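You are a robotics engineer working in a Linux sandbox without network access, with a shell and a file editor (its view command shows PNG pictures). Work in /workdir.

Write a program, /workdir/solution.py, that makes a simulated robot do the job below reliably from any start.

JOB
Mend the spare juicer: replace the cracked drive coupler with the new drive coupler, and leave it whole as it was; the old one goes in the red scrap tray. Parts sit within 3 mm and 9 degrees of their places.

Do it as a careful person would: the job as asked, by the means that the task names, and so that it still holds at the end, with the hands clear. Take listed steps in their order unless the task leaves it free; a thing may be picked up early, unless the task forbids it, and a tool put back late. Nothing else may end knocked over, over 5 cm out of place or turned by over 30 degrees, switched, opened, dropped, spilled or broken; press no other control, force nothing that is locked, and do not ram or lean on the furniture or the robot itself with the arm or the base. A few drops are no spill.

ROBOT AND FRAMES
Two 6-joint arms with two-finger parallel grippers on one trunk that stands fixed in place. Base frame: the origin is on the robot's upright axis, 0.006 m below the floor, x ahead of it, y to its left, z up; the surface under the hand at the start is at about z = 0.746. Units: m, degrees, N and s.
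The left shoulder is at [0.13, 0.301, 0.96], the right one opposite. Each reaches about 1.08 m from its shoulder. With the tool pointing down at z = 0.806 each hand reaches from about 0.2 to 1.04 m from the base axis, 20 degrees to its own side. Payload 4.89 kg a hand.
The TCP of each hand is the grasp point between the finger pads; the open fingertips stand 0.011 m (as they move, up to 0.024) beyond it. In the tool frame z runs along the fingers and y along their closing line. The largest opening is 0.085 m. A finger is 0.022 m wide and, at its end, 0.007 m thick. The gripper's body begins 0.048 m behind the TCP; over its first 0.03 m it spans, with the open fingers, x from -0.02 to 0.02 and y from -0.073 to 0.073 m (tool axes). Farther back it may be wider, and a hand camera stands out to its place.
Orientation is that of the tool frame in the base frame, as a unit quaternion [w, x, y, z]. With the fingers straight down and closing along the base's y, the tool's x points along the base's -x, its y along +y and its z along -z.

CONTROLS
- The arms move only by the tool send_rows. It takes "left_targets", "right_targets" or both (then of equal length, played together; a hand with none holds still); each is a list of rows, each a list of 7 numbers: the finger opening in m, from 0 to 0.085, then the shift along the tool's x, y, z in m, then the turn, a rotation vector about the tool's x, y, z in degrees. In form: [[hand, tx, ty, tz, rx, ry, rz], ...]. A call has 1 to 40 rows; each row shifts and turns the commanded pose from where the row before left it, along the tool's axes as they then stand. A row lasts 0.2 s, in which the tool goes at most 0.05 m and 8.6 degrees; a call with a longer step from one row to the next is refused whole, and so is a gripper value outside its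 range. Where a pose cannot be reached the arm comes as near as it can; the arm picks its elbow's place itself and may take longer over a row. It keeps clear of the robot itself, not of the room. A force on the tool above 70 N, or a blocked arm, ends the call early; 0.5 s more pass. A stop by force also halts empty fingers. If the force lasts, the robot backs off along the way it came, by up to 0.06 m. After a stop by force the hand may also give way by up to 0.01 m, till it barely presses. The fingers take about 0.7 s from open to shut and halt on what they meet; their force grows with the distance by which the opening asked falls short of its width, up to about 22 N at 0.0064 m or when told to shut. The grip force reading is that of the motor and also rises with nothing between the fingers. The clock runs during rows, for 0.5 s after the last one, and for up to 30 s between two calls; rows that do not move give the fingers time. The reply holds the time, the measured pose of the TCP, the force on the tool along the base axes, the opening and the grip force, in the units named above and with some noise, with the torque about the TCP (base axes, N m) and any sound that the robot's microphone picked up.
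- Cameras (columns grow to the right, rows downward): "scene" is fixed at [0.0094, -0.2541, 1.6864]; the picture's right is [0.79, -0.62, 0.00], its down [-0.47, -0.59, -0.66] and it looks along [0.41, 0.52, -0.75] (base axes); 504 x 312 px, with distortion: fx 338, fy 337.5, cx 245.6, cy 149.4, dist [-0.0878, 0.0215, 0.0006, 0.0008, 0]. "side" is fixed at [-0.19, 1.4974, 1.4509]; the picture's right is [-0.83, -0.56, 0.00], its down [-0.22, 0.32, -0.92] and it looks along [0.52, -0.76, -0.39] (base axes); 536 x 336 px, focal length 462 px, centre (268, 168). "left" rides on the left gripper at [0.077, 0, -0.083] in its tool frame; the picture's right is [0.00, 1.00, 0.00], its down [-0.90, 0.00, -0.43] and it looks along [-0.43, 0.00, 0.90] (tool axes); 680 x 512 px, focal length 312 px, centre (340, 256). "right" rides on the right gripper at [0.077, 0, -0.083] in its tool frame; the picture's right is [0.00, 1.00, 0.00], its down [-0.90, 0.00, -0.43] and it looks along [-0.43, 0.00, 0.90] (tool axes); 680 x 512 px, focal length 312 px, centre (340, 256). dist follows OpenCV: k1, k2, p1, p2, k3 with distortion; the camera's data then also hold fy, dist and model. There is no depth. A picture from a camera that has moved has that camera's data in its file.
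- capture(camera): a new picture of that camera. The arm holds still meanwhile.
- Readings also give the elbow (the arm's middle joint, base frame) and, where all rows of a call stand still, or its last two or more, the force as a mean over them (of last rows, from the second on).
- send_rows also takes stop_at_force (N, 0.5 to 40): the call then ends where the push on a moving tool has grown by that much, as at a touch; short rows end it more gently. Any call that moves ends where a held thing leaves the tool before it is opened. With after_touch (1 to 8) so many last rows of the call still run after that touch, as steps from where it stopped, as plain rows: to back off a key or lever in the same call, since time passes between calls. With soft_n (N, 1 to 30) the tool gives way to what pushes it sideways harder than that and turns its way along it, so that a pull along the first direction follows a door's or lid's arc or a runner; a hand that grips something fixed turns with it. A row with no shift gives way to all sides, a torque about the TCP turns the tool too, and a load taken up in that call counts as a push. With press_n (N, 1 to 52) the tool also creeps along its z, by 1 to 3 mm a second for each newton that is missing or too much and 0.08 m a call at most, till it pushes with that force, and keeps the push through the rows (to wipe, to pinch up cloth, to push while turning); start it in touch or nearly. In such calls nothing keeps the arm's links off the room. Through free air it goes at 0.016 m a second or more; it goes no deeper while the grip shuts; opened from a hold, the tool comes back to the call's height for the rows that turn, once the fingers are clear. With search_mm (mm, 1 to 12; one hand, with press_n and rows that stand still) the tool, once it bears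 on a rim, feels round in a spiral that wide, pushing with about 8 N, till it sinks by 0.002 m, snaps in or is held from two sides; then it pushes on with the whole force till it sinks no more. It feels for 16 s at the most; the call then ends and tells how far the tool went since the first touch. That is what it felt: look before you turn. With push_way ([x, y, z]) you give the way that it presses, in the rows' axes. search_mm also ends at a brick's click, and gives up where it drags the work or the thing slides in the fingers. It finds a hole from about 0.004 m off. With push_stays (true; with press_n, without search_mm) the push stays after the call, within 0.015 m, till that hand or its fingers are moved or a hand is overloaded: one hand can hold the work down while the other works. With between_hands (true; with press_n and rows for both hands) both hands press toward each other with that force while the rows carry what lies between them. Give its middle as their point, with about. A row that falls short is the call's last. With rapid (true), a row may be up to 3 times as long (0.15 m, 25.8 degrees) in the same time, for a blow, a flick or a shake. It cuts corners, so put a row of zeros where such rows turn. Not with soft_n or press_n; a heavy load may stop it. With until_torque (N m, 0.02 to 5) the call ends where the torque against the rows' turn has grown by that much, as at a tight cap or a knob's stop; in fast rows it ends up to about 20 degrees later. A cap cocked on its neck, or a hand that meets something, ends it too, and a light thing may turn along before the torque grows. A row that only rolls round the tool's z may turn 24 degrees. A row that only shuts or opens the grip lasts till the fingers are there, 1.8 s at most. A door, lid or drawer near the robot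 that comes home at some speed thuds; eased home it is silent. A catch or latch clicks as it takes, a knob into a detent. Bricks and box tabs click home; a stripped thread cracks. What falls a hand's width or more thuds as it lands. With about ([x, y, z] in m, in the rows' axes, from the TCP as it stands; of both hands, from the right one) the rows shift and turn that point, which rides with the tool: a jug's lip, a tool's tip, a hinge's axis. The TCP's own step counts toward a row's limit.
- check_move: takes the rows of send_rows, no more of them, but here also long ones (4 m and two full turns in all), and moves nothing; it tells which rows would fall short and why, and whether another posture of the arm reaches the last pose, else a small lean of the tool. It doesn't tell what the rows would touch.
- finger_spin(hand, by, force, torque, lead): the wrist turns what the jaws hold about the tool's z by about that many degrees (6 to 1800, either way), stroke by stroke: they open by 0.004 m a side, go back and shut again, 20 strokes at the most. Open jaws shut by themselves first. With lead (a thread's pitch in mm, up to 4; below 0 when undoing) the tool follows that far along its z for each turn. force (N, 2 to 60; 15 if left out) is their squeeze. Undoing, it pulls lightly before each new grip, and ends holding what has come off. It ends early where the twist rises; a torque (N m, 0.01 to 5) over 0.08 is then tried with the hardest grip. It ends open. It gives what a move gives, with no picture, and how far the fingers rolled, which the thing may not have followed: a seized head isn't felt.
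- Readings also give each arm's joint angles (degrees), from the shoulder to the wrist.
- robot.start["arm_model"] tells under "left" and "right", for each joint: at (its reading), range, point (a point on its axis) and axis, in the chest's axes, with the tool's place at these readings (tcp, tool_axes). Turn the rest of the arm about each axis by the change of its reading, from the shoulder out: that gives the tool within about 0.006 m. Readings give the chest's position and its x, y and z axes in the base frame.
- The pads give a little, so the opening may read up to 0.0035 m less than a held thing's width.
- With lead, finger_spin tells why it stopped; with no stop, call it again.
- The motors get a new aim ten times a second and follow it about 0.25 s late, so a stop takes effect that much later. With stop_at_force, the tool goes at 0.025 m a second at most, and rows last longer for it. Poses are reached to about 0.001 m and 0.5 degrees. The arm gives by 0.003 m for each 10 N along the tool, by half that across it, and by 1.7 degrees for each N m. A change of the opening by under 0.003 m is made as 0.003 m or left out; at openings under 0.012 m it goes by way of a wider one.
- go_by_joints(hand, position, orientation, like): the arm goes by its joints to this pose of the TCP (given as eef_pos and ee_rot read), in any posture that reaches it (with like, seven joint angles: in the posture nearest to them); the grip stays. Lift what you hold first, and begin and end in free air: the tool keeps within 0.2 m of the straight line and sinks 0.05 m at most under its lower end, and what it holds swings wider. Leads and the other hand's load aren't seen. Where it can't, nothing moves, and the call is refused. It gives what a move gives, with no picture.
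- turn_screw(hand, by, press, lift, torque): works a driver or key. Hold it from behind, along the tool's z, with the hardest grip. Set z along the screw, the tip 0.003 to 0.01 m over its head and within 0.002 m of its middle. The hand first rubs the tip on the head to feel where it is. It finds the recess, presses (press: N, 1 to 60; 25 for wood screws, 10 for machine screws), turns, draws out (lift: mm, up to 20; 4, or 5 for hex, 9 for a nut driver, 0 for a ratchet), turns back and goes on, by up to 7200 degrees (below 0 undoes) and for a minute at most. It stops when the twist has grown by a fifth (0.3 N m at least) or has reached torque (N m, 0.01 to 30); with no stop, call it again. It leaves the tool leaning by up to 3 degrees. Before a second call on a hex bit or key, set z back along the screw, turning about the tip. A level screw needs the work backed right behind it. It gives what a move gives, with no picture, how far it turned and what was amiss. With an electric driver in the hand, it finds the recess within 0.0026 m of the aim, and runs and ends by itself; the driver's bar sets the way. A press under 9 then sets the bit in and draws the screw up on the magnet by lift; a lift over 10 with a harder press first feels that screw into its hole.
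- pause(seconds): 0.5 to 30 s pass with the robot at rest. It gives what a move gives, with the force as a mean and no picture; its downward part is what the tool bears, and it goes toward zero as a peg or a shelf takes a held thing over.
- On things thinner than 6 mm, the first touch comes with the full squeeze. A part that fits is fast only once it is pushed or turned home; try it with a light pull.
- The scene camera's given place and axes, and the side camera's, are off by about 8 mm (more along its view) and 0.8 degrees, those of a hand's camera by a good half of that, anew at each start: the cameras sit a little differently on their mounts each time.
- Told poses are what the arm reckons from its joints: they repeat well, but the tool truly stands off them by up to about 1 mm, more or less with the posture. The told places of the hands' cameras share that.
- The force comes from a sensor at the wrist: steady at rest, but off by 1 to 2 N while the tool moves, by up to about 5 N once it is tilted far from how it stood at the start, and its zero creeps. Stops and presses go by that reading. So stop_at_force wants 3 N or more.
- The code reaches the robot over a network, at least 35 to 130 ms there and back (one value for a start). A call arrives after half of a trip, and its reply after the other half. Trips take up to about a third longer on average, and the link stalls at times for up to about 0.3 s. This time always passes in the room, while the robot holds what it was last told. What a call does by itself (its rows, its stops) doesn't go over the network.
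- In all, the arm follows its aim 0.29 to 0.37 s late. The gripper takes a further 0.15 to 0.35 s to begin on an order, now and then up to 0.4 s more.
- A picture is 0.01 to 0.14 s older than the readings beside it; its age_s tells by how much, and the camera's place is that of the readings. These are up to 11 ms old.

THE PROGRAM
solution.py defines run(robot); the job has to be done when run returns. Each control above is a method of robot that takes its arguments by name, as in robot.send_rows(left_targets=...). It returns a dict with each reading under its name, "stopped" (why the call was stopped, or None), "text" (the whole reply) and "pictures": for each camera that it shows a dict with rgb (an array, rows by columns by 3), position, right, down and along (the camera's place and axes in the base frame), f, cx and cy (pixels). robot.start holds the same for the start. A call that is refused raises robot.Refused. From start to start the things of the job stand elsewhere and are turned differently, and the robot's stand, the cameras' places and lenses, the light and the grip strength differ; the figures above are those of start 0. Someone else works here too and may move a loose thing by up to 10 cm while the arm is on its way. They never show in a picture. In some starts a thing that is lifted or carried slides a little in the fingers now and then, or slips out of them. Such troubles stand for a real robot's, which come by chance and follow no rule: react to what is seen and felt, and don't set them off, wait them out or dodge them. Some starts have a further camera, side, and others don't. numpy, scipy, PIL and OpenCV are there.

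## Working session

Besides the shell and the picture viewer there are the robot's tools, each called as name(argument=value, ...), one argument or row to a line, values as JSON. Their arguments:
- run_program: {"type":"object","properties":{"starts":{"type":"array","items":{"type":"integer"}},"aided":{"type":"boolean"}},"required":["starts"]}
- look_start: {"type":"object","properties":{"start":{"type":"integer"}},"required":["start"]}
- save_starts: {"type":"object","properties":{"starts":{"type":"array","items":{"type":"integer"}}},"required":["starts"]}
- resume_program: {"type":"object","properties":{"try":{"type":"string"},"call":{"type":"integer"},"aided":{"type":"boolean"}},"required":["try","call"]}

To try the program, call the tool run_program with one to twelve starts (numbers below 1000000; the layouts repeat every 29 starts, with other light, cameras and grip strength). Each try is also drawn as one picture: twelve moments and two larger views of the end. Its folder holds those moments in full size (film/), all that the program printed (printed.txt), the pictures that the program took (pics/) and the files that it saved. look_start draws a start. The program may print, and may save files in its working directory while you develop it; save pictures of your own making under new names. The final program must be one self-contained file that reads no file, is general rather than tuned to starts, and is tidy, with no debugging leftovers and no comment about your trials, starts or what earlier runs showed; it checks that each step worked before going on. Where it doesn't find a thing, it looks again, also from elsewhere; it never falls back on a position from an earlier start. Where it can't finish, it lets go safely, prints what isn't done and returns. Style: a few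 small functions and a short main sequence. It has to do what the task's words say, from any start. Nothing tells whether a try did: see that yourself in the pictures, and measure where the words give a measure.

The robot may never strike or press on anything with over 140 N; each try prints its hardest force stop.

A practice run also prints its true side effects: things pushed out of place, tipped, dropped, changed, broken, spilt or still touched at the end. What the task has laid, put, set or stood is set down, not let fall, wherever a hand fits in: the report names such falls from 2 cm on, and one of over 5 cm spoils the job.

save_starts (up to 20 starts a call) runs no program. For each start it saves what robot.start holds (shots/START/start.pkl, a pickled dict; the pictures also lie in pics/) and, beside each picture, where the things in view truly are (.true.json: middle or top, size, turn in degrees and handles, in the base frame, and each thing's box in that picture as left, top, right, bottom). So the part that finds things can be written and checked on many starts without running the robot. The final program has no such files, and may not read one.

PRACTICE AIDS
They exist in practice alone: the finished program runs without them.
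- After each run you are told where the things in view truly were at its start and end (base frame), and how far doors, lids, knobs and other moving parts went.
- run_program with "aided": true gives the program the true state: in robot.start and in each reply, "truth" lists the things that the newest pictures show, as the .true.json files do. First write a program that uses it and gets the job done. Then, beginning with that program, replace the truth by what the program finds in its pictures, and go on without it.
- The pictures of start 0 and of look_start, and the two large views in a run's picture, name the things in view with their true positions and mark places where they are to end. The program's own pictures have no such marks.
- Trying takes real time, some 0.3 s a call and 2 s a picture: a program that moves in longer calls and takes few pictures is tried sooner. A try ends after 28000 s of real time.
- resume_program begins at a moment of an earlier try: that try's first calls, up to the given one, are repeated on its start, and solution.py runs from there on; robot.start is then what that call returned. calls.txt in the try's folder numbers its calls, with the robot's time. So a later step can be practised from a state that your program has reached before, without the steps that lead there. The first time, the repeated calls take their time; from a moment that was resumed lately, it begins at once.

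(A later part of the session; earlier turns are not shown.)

run_program(
  starts=[0,10,7,8,17,19,21,109,142,213],
  aided=true,
)

```text
start 0: the program ran to its end; ended at 310 s after 192 calls; force stops 0; side effects: none; picture: runs/009_start0/film.png
truly, at the start (base frame, m): spare juicer middle [0.472, 0.342, 0.804], turned -49.0 degrees; new drive coupler middle [0.322, 0.452, 0.778], turned 20.0 degrees; juicer bowl middle [0.461, 0.332, 0.867], turned -49.0 degrees; pulp strainer middle [0.472, 0.342, 0.895], turned -49.0 degrees; reamer cone middle [0.472, 0.342, 0.911], turned -49.0 degrees; juicer cover middle [0.472, 0.342, 0.933], turned -49.0 degrees; scrap tray top [0.404, -0.042, 0.751], turned -79.0 degrees; red scrap tray middle [0.404, -0.042, 0.762], turned -79.0 degrees; spare juicer leaflet middle [0.684, 0.702, 0.89], turned -90.0 degrees
truly, at the end (base frame, m): spare juicer middle [0.472, 0.342, 0.804], turned -49.0 degrees; new drive coupler middle [0.472, 0.342, 0.872], turned -49.0 degrees; juicer bowl middle [0.46, 0.332, 0.867], turned -49.0 degrees; pulp strainer middle [0.472, 0.342, 0.895], turned -49.0 degrees; reamer cone middle [0.472, 0.342, 0.911], turned -49.0 degrees; juicer cover middle [0.472, 0.342, 0.933], turned -49.0 degrees; scrap tray top [0.404, -0.042, 0.751], turned -79.0 degrees; spare juicer leaflet middle [0.684, 0.702, 0.89], turned -90.0 degrees
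new [ 0.  0. -1.] 0 0; bowl [ 0.  1. -1.] 0 0; strainer [ 0.  0. -1.] 0 0; cone [ 0.  0. -1.] 0 0; cover [ 0.  0. -0.] 0 0;

start 10: the program ran to its end; ended at 117 s after 73 calls; force stops 0; side effects: sj bowl is still touched; picture: runs/009_start10/film.png
truly, at the start (base frame, m): spare juicer middle [0.874, 0.195, 0.802], turned -64.0 degrees; new drive coupler middle [0.715, 0.318, 0.775], turned 49.0 degrees; juicer bowl middle [0.86, 0.188, 0.87], turned -64.0 degrees; pulp strainer middle [0.874, 0.195, 0.9], turned -64.0 degrees; reamer cone middle [0.874, 0.195, 0.917], turned -64.0 degrees; juicer cover middle [0.874, 0.195, 0.94], turned -64.0 degrees; scrap tray top [0.808, -0.201, 0.745], turned -80.0 degrees; red scrap tray middle [0.808, -0.201, 0.757], turned -80.0 degrees
truly, at the end (base frame, m): spare juicer middle [0.874, 0.195, 0.802], turned -64.0 degrees; new drive coupler middle [0.715, 0.318, 0.775], turned 49.0 degrees; juicer bowl middle [0.861, 0.189, 0.926], turned -64.0 degrees; pulp strainer middle [0.725, 0.604, 0.759], turned -64.0 degrees; reamer cone middle [0.875, 0.415, 0.77], turned -64.0 degrees; juicer cover middle [0.785, -0.015, 0.779], turned -64.0 degrees; scrap tray top [0.808, -0.201, 0.745], turned -80.0 degrees; spare juicer leaflet middle [1.131, 0.443, 0.867], turned -68.0 degrees
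lift short: None

start 7: the program ran to its end; ended at 122 s after 75 calls; force stops 0; side effects: sj bowl is still touched; picture: runs/009_start7/film.png
truly, at the start (base frame, m): spare juicer middle [0.823, 0.129, 0.806], turned 152.0 degrees; new drive coupler middle [0.962, 0.345, 0.779], turned 124.0 degrees; juicer bowl middle [0.83, 0.143, 0.875], turned 152.0 degrees; pulp strainer middle [0.823, 0.129, 0.905], turned 152.0 degrees; reamer cone middle [0.823, 0.129, 0.922], turned 152.0 degrees; juicer cover middle [0.823, 0.129, 0.945], turned 152.0 degrees; scrap tray top [0.492, -0.134, 0.749], turned -129.0 degrees; red scrap tray middle [0.492, -0.134, 0.759], turned -129.0 degrees
truly, at the end (base frame, m): spare juicer middle [0.823, 0.129, 0.806], turned 152.0 degrees; new drive coupler middle [0.962, 0.345, 0.779], turned 124.0 degrees; juicer bowl middle [0.694, -0.037, 0.83], turned 155.0 degrees; pulp strainer middle [0.875, -0.11, 0.763], turned 147.0 degrees; reamer cone middle [0.595, -0.235, 0.774], turned 152.0 degrees; juicer cover middle [0.726, -0.063, 0.783], turned 154.0 degrees; cracked drive coupler middle [0.823, 0.129, 0.88], turned 152.0 degrees; scrap tray top [0.492, -0.134, 0.749], turned -129.0 degrees; red scrap tray middle [0.492, -0.134, 0.759], turned -129.0 degrees; juice glass middle [0.742, -0.476, 0.793], turned -129.0 degrees; juice glass middle [0.832, -0.492, 0.793], turned -129.0 degrees
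travel short: None

start 8: the program ran to its end; ended at 285 s after 186 calls; force stops 0; side effects: none; picture: runs/009_start8/film.png
truly, at the start (base frame, m): spare juicer middle [0.397, 0.191, 0.802], turned -93.0 degrees; new drive coupler middle [0.443, 0.318, 0.776], turned -134.0 degrees; juicer bowl middle [0.382, 0.191, 0.867], turned -93.0 degrees; pulp strainer middle [0.397, 0.191, 0.896], turned -93.0 degrees; reamer cone middle [0.397, 0.191, 0.912], turned -93.0 degrees; juicer cover middle [0.397, 0.191, 0.934], turned -93.0 degrees; scrap tray top [0.313, -0.127, 0.748], turned -96.0 degrees; spare juicer leaflet middle [0.742, 0.381, 0.879], turned -85.0 degrees; red scrap tray middle [0.313, -0.127, 0.759], turned -96.0 degrees
truly, at the end (base frame, m): spare juicer middle [0.397, 0.191, 0.802], turned -93.0 degrees; juicer bowl middle [0.383, 0.191, 0.867], turned -93.0 degrees; pulp strainer middle [0.397, 0.19, 0.896], turned -93.0 degrees; reamer cone middle [0.398, 0.19, 0.912], turned -93.0 degrees; juicer cover middle [0.556, -0.261, 0.78], turned -92.0 degrees; cracked drive coupler middle [0.307, -0.113, 0.78], turned 114.0 degrees; scrap tray top [0.313, -0.127, 0.748], turned -96.0 degrees; juice glass middle [0.709, -0.277, 0.793], turned -96.0 degrees; red scrap tray middle [0.313, -0.127, 0.759], turned -96.0 degrees; juice glass middle [0.793, -0.241, 0.793], turned -96.0 degrees; juice glass middle [0.783, -0.33, 0.793], turned -96.0 degrees
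new [1. 0. 0.] 0 0; bowl [1. 1. 0.] 0 0; strainer [1. 0. 1.] 0 0; cone [1. 1. 1.] 0 0; travel short: stopped in row 4 (left hand): the held thing left the tool; the commanded pose is now the measured one

start 17: the program ran to its end; ended at 49 s after 27 calls; force stops 0; side effects: none; picture: runs/009_start17/film.png
truly, at the start (base frame, m): spare juicer middle [0.824, 0.077, 0.797], turned -154.0 degrees; new drive coupler middle [0.92, 0.319, 0.772], turned -42.0 degrees; juicer bowl middle [0.817, 0.09, 0.86], turned -154.0 degrees; pulp strainer middle [0.824, 0.077, 0.887], turned -154.0 degrees; reamer cone middle [0.824, 0.077, 0.903], turned -154.0 degrees; juicer cover middle [0.824, 0.077, 0.924], turned -154.0 degrees; scrap tray top [0.489, -0.06, 0.744], turned -134.0 degrees; juice glass middle [0.711, -0.421, 0.794], turned -134.0 degrees; red scrap tray middle [0.489, -0.06, 0.755], turned -134.0 degrees
truly, at the end (base frame, m): spare juicer middle [0.824, 0.077, 0.797], turned -154.0 degrees; new drive coupler middle [0.92, 0.319, 0.772], turned -42.0 degrees; juicer bowl middle [0.817, 0.09, 0.86], turned -154.0 degrees; pulp strainer middle [0.824, 0.077, 0.887], turned -154.0 degrees; reamer cone middle [0.824, 0.077, 0.903], turned -154.0 degrees; juicer cover middle [0.719, -0.127, 0.775], turned -139.0 degrees; scrap tray top [0.489, -0.06, 0.744], turned -134.0 degrees; red scrap tray middle [0.489, -0.06, 0.755], turned -134.0 degrees; juice glass middle [0.711, -0.421, 0.794], turned -134.0 degrees; juice glass middle [0.799, -0.444, 0.794], turned -134.0 degrees; juice glass middle [0.737, -0.509, 0.794], turned -134.0 degrees
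travel short: stopped in row 13 (left hand): the held thing left the tool; the commanded pose is now the measured one

start 19: the program ran to its end; ended at 179 s after 120 calls; force stops 0; side effects: none; picture: runs/009_start19/film.png
truly, at the start (base frame, m): spare juicer middle [0.535, 0.198, 0.81], turned -109.0 degrees; new drive coupler middle [0.546, 0.464, 0.782], turned 30.0 degrees; juicer bowl middle [0.52, 0.204, 0.88], turned -109.0 degrees; pulp strainer middle [0.535, 0.198, 0.91], turned -109.0 degrees; reamer cone middle [0.535, 0.198, 0.928], turned -109.0 degrees; juicer cover middle [0.535, 0.198, 0.952], turned -109.0 degrees; scrap tray top [0.485, -0.195, 0.751], turned -82.0 degrees; spare juicer leaflet middle [0.752, 0.494, 0.89], turned -89.0 degrees; red scrap tray middle [0.485, -0.195, 0.762], turned -82.0 degrees
truly, at the end (base frame, m): spare juicer middle [0.535, 0.198, 0.81], turned -109.0 degrees; new drive coupler middle [0.536, 0.198, 0.885], turned -109.0 degrees; juicer bowl middle [0.62, 0.0, 0.777], turned -109.0 degrees; pulp strainer middle [0.785, 0.13, 0.766], turned -109.0 degrees; reamer cone middle [0.395, 0.375, 0.777], turned -109.0 degrees; juicer cover middle [0.42, 0.59, 0.786], turned -109.0 degrees; cracked drive coupler middle [0.477, -0.182, 0.786], turned 125.0 degrees; scrap tray top [0.485, -0.195, 0.751], turned -82.0 degrees; red scrap tray middle [0.485, -0.195, 0.762], turned -82.0 degrees
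move short: None

start 21: the program ran to its end; ended at 147 s after 98 calls; force stops 1, the hardest at 132 N; side effects: sj worn is still touched; picture: runs/009_start21/film.png
truly, at the start (base frame, m): spare juicer middle [0.615, 0.228, 0.796], turned -80.0 degrees; new drive coupler middle [0.453, 0.16, 0.77], turned 73.0 degrees; juicer bowl middle [0.6, 0.225, 0.863], turned -80.0 degrees; pulp strainer middle [0.615, 0.228, 0.892], turned -80.0 degrees; reamer cone middle [0.615, 0.228, 0.909], turned -80.0 degrees; juicer cover middle [0.615, 0.228, 0.932], turned -80.0 degrees; scrap tray top [0.379, -0.234, 0.741], turned -99.0 degrees; red scrap tray middle [0.379, -0.234, 0.752], turned -99.0 degrees
truly, at the end (base frame, m): spare juicer middle [0.374, -0.223, 0.828], turned 120.0 degrees; new drive coupler middle [0.453, 0.16, 0.77], turned 73.0 degrees; juicer bowl middle [0.639, 0.447, 0.765], turned -80.0 degrees; pulp strainer middle [0.741, 0.035, 0.754], turned -80.0 degrees; reamer cone middle [0.67, -0.15, 0.765], turned -80.0 degrees; juicer cover middle [0.524, -0.201, 0.774], turned -36.0 degrees; cracked drive coupler middle [0.373, -0.224, 0.9], turned 116.0 degrees; red scrap tray middle [0.375, -0.241, 0.752], turned -100.0 degrees
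travel short: stopped in row 27 (left hand): the force on the tool passed its limit at 132 N (the readings are from after the stop); the commanded pose is now the measured one

start 109: the program ran to its end; ended at 69 s after 43 calls; force stops 0; side effects: none; picture: runs/009_start109/film.png
truly, at the start (base frame, m): spare juicer middle [0.709, 0.129, 0.794], turned -124.0 degrees; new drive coupler middle [0.654, 0.304, 0.767], turned -29.0 degrees; juicer bowl middle [0.696, 0.138, 0.862], turned -124.0 degrees; pulp strainer middle [0.709, 0.129, 0.892], turned -124.0 degrees; reamer cone middle [0.709, 0.129, 0.909], turned -124.0 degrees; juicer cover middle [0.709, 0.129, 0.932], turned -124.0 degrees; scrap tray top [0.453, -0.138, 0.737], turned -103.0 degrees; red scrap tray middle [0.453, -0.138, 0.748], turned -103.0 degrees
truly, at the end (base frame, m): spare juicer middle [0.709, 0.129, 0.794], turned -124.0 degrees; new drive coupler middle [0.654, 0.304, 0.767], turned -29.0 degrees; juicer bowl middle [0.696, 0.138, 0.862], turned -124.0 degrees; pulp strainer middle [0.709, 0.129, 0.892], turned -124.0 degrees; reamer cone middle [0.765, 0.318, 0.756], turned 37.0 degrees; juicer cover middle [0.501, 0.04, 0.771], turned -125.0 degrees; scrap tray top [0.453, -0.138, 0.737], turned -103.0 degrees; spare juicer leaflet middle [0.986, 0.424, 0.862], turned -99.0 degrees
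travel short: stopped in row 11 (left hand): the held thing left the tool; the commanded pose is now the measured one

start 142: the program ran to its end; ended at 189 s after 120 calls; force stops 0; side effects: none; picture: runs/009_start142/film.png
truly, at the start (base frame, m): spare juicer middle [0.844, 0.189, 0.806], turned -135.0 degrees; new drive coupler middle [0.692, 0.075, 0.779], turned -43.0 degrees; juicer bowl middle [0.834, 0.2, 0.873], turned -135.0 degrees; pulp strainer middle [0.844, 0.189, 0.902], turned -135.0 degrees; reamer cone middle [0.844, 0.189, 0.919], turned -135.0 degrees; juicer cover middle [0.844, 0.189, 0.942], turned -135.0 degrees; scrap tray top [0.502, -0.19, 0.75], turned -126.0 degrees; red scrap tray middle [0.502, -0.19, 0.761], turned -126.0 degrees
truly, at the end (base frame, m): spare juicer middle [0.844, 0.189, 0.806], turned -135.0 degrees; new drive coupler middle [0.844, 0.188, 0.878], turned -135.0 degrees; juicer bowl middle [0.964, 0.394, 0.774], turned -138.0 degrees; pulp strainer middle [0.816, -0.052, 0.763], turned -136.0 degrees; reamer cone middle [0.539, -0.046, 0.774], turned -135.0 degrees; juicer cover middle [0.634, -0.118, 0.783], turned -126.0 degrees; cracked drive coupler middle [0.492, -0.179, 0.783], turned 126.0 degrees; scrap tray top [0.501, -0.191, 0.75], turned -126.0 degrees; spare juicer leaflet middle [1.139, 0.077, 0.886], turned -110.0 degrees
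move short: None

start 213: the program ran to its end; ended at 115 s after 73 calls; force stops 0; side effects: sj bowl is still touched; picture: runs/009_start213/film.png
truly, at the start (base frame, m): spare juicer middle [0.874, 0.195, 0.802], turned -64.0 degrees; new drive coupler middle [0.715, 0.318, 0.775], turned 49.0 degrees; juicer bowl middle [0.86, 0.188, 0.87], turned -64.0 degrees; pulp strainer middle [0.874, 0.195, 0.9], turned -64.0 degrees; reamer cone middle [0.874, 0.195, 0.917], turned -64.0 degrees; juicer cover middle [0.874, 0.195, 0.94], turned -64.0 degrees; scrap tray top [0.808, -0.201, 0.745], turned -80.0 degrees
truly, at the end (base frame, m): spare juicer middle [0.874, 0.195, 0.802], turned -64.0 degrees; new drive coupler middle [0.715, 0.318, 0.775], turned 49.0 degrees; juicer bowl middle [0.86, 0.188, 0.92], turned -64.0 degrees; pulp strainer middle [0.71, 0.595, 0.759], turned -63.0 degrees; reamer cone middle [0.87, 0.42, 0.77], turned -65.0 degrees; juicer cover middle [0.785, -0.015, 0.779], turned -64.0 degrees; cracked drive coupler middle [0.874, 0.195, 0.875], turned -64.0 degrees; scrap tray top [0.808, -0.201, 0.745], turned -80.0 degrees; spare juicer leaflet middle [1.131, 0.443, 0.867], turned -68.0 degrees
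lift short: None
```

```bash
cd /workdir && python3 summ.py 009
```

```text
runs/009_start0 pull [-9.0, -9.8, -9.8, -5.4, -1.2, -0.5] grip ['22.4'] short ['0.4', '0.9', '-0.7', '-1.3', '-0.0', '-4.4', '-2.1', '-2.1', '0.0', '-0.2']
    slide down new [ 0.9 -0.2  3.8  0.   0. ]
    slide held bowl [ 0.2 -0.7 -3.2  4.   2. ]
runs/009_start10 pull [] grip [] short ['-0.6', '0.0', '-0.6']
runs/009_start109 pull [] grip [] short ['0.5']
      t66 travel err [   4.7 -125. ['heard: thud']
runs/009_start142 pull [-4.8, -5.7, -5.2, -3.0, -0.3, -0.3] grip ['46.3'] short ['-0.7', '0.2', '14.4', '13.4', '0.5', '-0.8']
    slide held strainer [-2.7  3.1 18.   2.2 19. ]
    slide down strainer [  3.1  -3.6 -13.1  -0.8 -19. ]
    slide held bowl [ 3.4 -4.8 -1.3  0.9 10. ]
    moved juicer cover held strainer -> held strainer [0.73, -0.095, 0.783] -135.0 [0.722, -0.093, 0.783] -134.0 0
    moved juicer cover held strainer -> down strainer [0.722, -0.093, 0.783] -134.0 [0.634, -0.118, 0.783] -126.0 0
    moved juicer bowl down bowl -> left bowl [0.96, 0.391, 0.788] -135.0 [0.964, 0.394, 0.774] -138.0 0
runs/009_start17 pull [] grip [] short []
      t46 travel err [0.8 0.2 0.5] ['heard: thud']
runs/009_start19 pull [-11.4, -14.1, -14.8, -9.4, -0.7, -0.2] grip ['23.7'] short ['0.0', '-0.7', '-0.1', '-0.6', '0.5', '-0.3']
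      t90 travel err [ 1.2  1.2 -0 ['the left forearm leant on something, up to 66 N', 'hardest press of base, trunk or arm so far: 64 N']
      t91 move err [-0.8 -0.6  0.7 ['hardest press of base, trunk or arm so far: 64 N']
      t93 put err [-0.  -0.  11.9] ['hardest press of base, trunk or arm so far: 64 N']
      t94 fingers [0.8493 0.1076 0 ['hardest press of base, trunk or arm so far: 64 N']
      t96 move err [ 0.1  0.3 -0.2 ['hardest press of base, trunk or arm so far: 64 N']
      t100 travel err [-0.2 -1.5   ['hardest press of base, trunk or arm so far: 64 N']
      t102 move err [ 0.6 -0.2 -0. ['hardest press of base, trunk or arm so far: 64 N']
      t104 down err [-0.4  0.4 -0. ['hardest press of base, trunk or arm so far: 64 N']
      t106 fingers [0.601  0.1762  ['hardest press of base, trunk or arm so far: 64 N']
      t109 lift err [-0.9  0.6  0. ['hardest press of base, trunk or arm so far: 64 N']
      t112 travel err [ 0.  -0.2 - ['hardest press of base, trunk or arm so far: 64 N']
      t113 move err [-0.5  0.5  0. ['hardest press of base, trunk or arm so far: 64 N']
      t116 put err [-0.3 -0.1 11.4 ['hardest press of base, trunk or arm so far: 64 N']
      t117 fingers [ 0.7007 -0.027 ['hardest press of base, trunk or arm so far: 64 N']
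      t119 move err [-0.3  0.2 -0. ['hardest press of base, trunk or arm so far: 64 N']
      t122 travel err [-0.1  0.  - ['hardest press of base, trunk or arm so far: 64 N']
      t124 move err [ 0.5  0.  -0. ['hardest press of base, trunk or arm so far: 64 N']
      t127 down err [0.9 0.1 0.2]  ['hardest press of base, trunk or arm so far: 64 N']
      t128 fingers [0.535  0.1982  ['hardest press of base, trunk or arm so far: 64 N']
      t129 pull [0.5349 0.1983 0.9 ['hardest press of base, trunk or arm so far: 64 N']
      t130 pull [0.536  0.1978 0.9 ['hardest press of base, trunk or arm so far: 64 N']
      t131 pull [0.5354 0.1982 0.9 ['hardest press of base, trunk or arm so far: 64 N']
      t132 pull [0.5355 0.1983 0.9 ['hardest press of base, trunk or arm so far: 64 N']
      t133 pull [0.5361 0.1984 0.9 ['hardest press of base, trunk or arm so far: 64 N']
      t134 pull [0.5358 0.1983 0.9 ['hardest press of base, trunk or arm so far: 64 N']
      t135 lift err [-0.1 -0.3 -3. ['hardest press of base, trunk or arm so far: 64 N']
      t140 travel err [0.2 0.4 0.9 ['hardest press of base, trunk or arm so far: 64 N']
      t141 move err [-0.5 -0.3 -0. ['hardest press of base, trunk or arm so far: 64 N']
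      t145 put err [ 0.  -0.7 12.5 ['hardest press of base, trunk or arm so far: 64 N']
      t147 fingers [ 0.4773 -0.182 ['hardest press of base, trunk or arm so far: 64 N']
      t149 move err [-1.   0.8 -0. ['hardest press of base, trunk or arm so far: 64 N']
      t154 travel err [ 0.3 -0.6 - ['hardest press of base, trunk or arm so far: 64 N']
      t156 move err [0.7 0.1 0.8]  ['hardest press of base, trunk or arm so far: 64 N']
      t159 down err [-1.5 -0.7 -0. ['hardest press of base, trunk or arm so far: 64 N']
      t160 fingers [0.5448 0.4634  ['hardest press of base, trunk or arm so far: 64 N']
      t162 lift err [ 0.5  0.2 -0. ['hardest press of base, trunk or arm so far: 64 N']
      t168 travel err [0.5 0.5 0.9 ['hardest press of base, trunk or arm so far: 64 N']
      t169 move err [-0.4 -0.3 -0. ['hardest press of base, trunk or arm so far: 64 N']
      t173 put err [ 0.7  0.2 11.7 ['hardest press of base, trunk or arm so far: 64 N']
      t175 fingers [0.536  0.1987  ['hardest press of base, trunk or arm so far: 64 N']
      t177 move err [ -0.7   0.8 - ['hardest press of base, trunk or arm so far: 64 N']
    moved spare juicer leaflet held strainer -> held strainer [0.752, 0.494, 0.89] -89.0 [0.817, 0.552, 0.89] -68.0 0
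runs/009_start21 pull [-9.3, -9.1, -10.1, -10.4, -11.0, -10.3] grip ['38.0'] short ['0.5', '0.5', '0.2', '-0.9']
      t145 travel err [ 0.3 -3.8 7 ['stops so far: 1, the hardest at 132 N']
    moved spare juicer gripped old -> pull None [0.615, 0.228, 0.796] -80.0 [0.615, 0.228, 0.82] -80.0 0
    moved spare juicer pull None -> held old [0.615, 0.228, 0.82] -80.0 [0.614, 0.228, 0.832] -80.0 0
runs/009_start213 pull [] grip [] short ['0.3', '-0.2', '-0.8']
runs/009_start7 pull [] grip [] short ['-0.2', '-0.2', '14.1']
    slide held strainer [ 5.2 -1.1  0.5  0.2 15. ]
    moved pulp strainer down strainer -> left strainer [0.875, -0.104, 0.778] 152.0 [0.875, -0.11, 0.763] 147.0 0
runs/009_start8 pull [-5.3, -6.1, -6.1, -3.1, -0.1, 0.4] grip ['32.7'] short ['0.5', '-0.2', '-0.2', '-0.2', '0.1', '0.8', '-0.3', '0.2', '0.4']
    slide held cover [ 0.5 -0.5 -0.9  2.9  0. ]
```

```bash
cd /workdir && cat > t4.py <<'E'
import pickle,numpy as np,cv2,sys
out=[]
for d in ['008_start16','009_start8','009_start19','009_start142']:
    log=pickle.load(open(f'runs/{d}/log.pkl','rb'))
    for tag in ('look','held'):
        row=[]
        for k in ('cover','cone','strainer','bowl','old','new'):
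            e=[e for e in log if e['tag']==tag and e['part']==k][0 if tag=='look' else -1]
            im=e['pic']['rgb']
            if tag=='look': im=im[100:360,170:510] if k not in('old','new') else cv2.resize(im[190:320,255:425],(340,260),interpolation=cv2.INTER_CUBIC)
            else: im=cv2.resize(im[90:480,0:510],(340,260),interpolation=cv2.INTER_AREA) if k in('cover','strainer','bowl') else im[170:430,170:510]
            row.append(im)
        out.append(np.hstack(row))
cv2.imwrite('pics/m.png',np.vstack(out[:6])[...,::-1])
E
python3 t4.py
```

```text
(no output)
```

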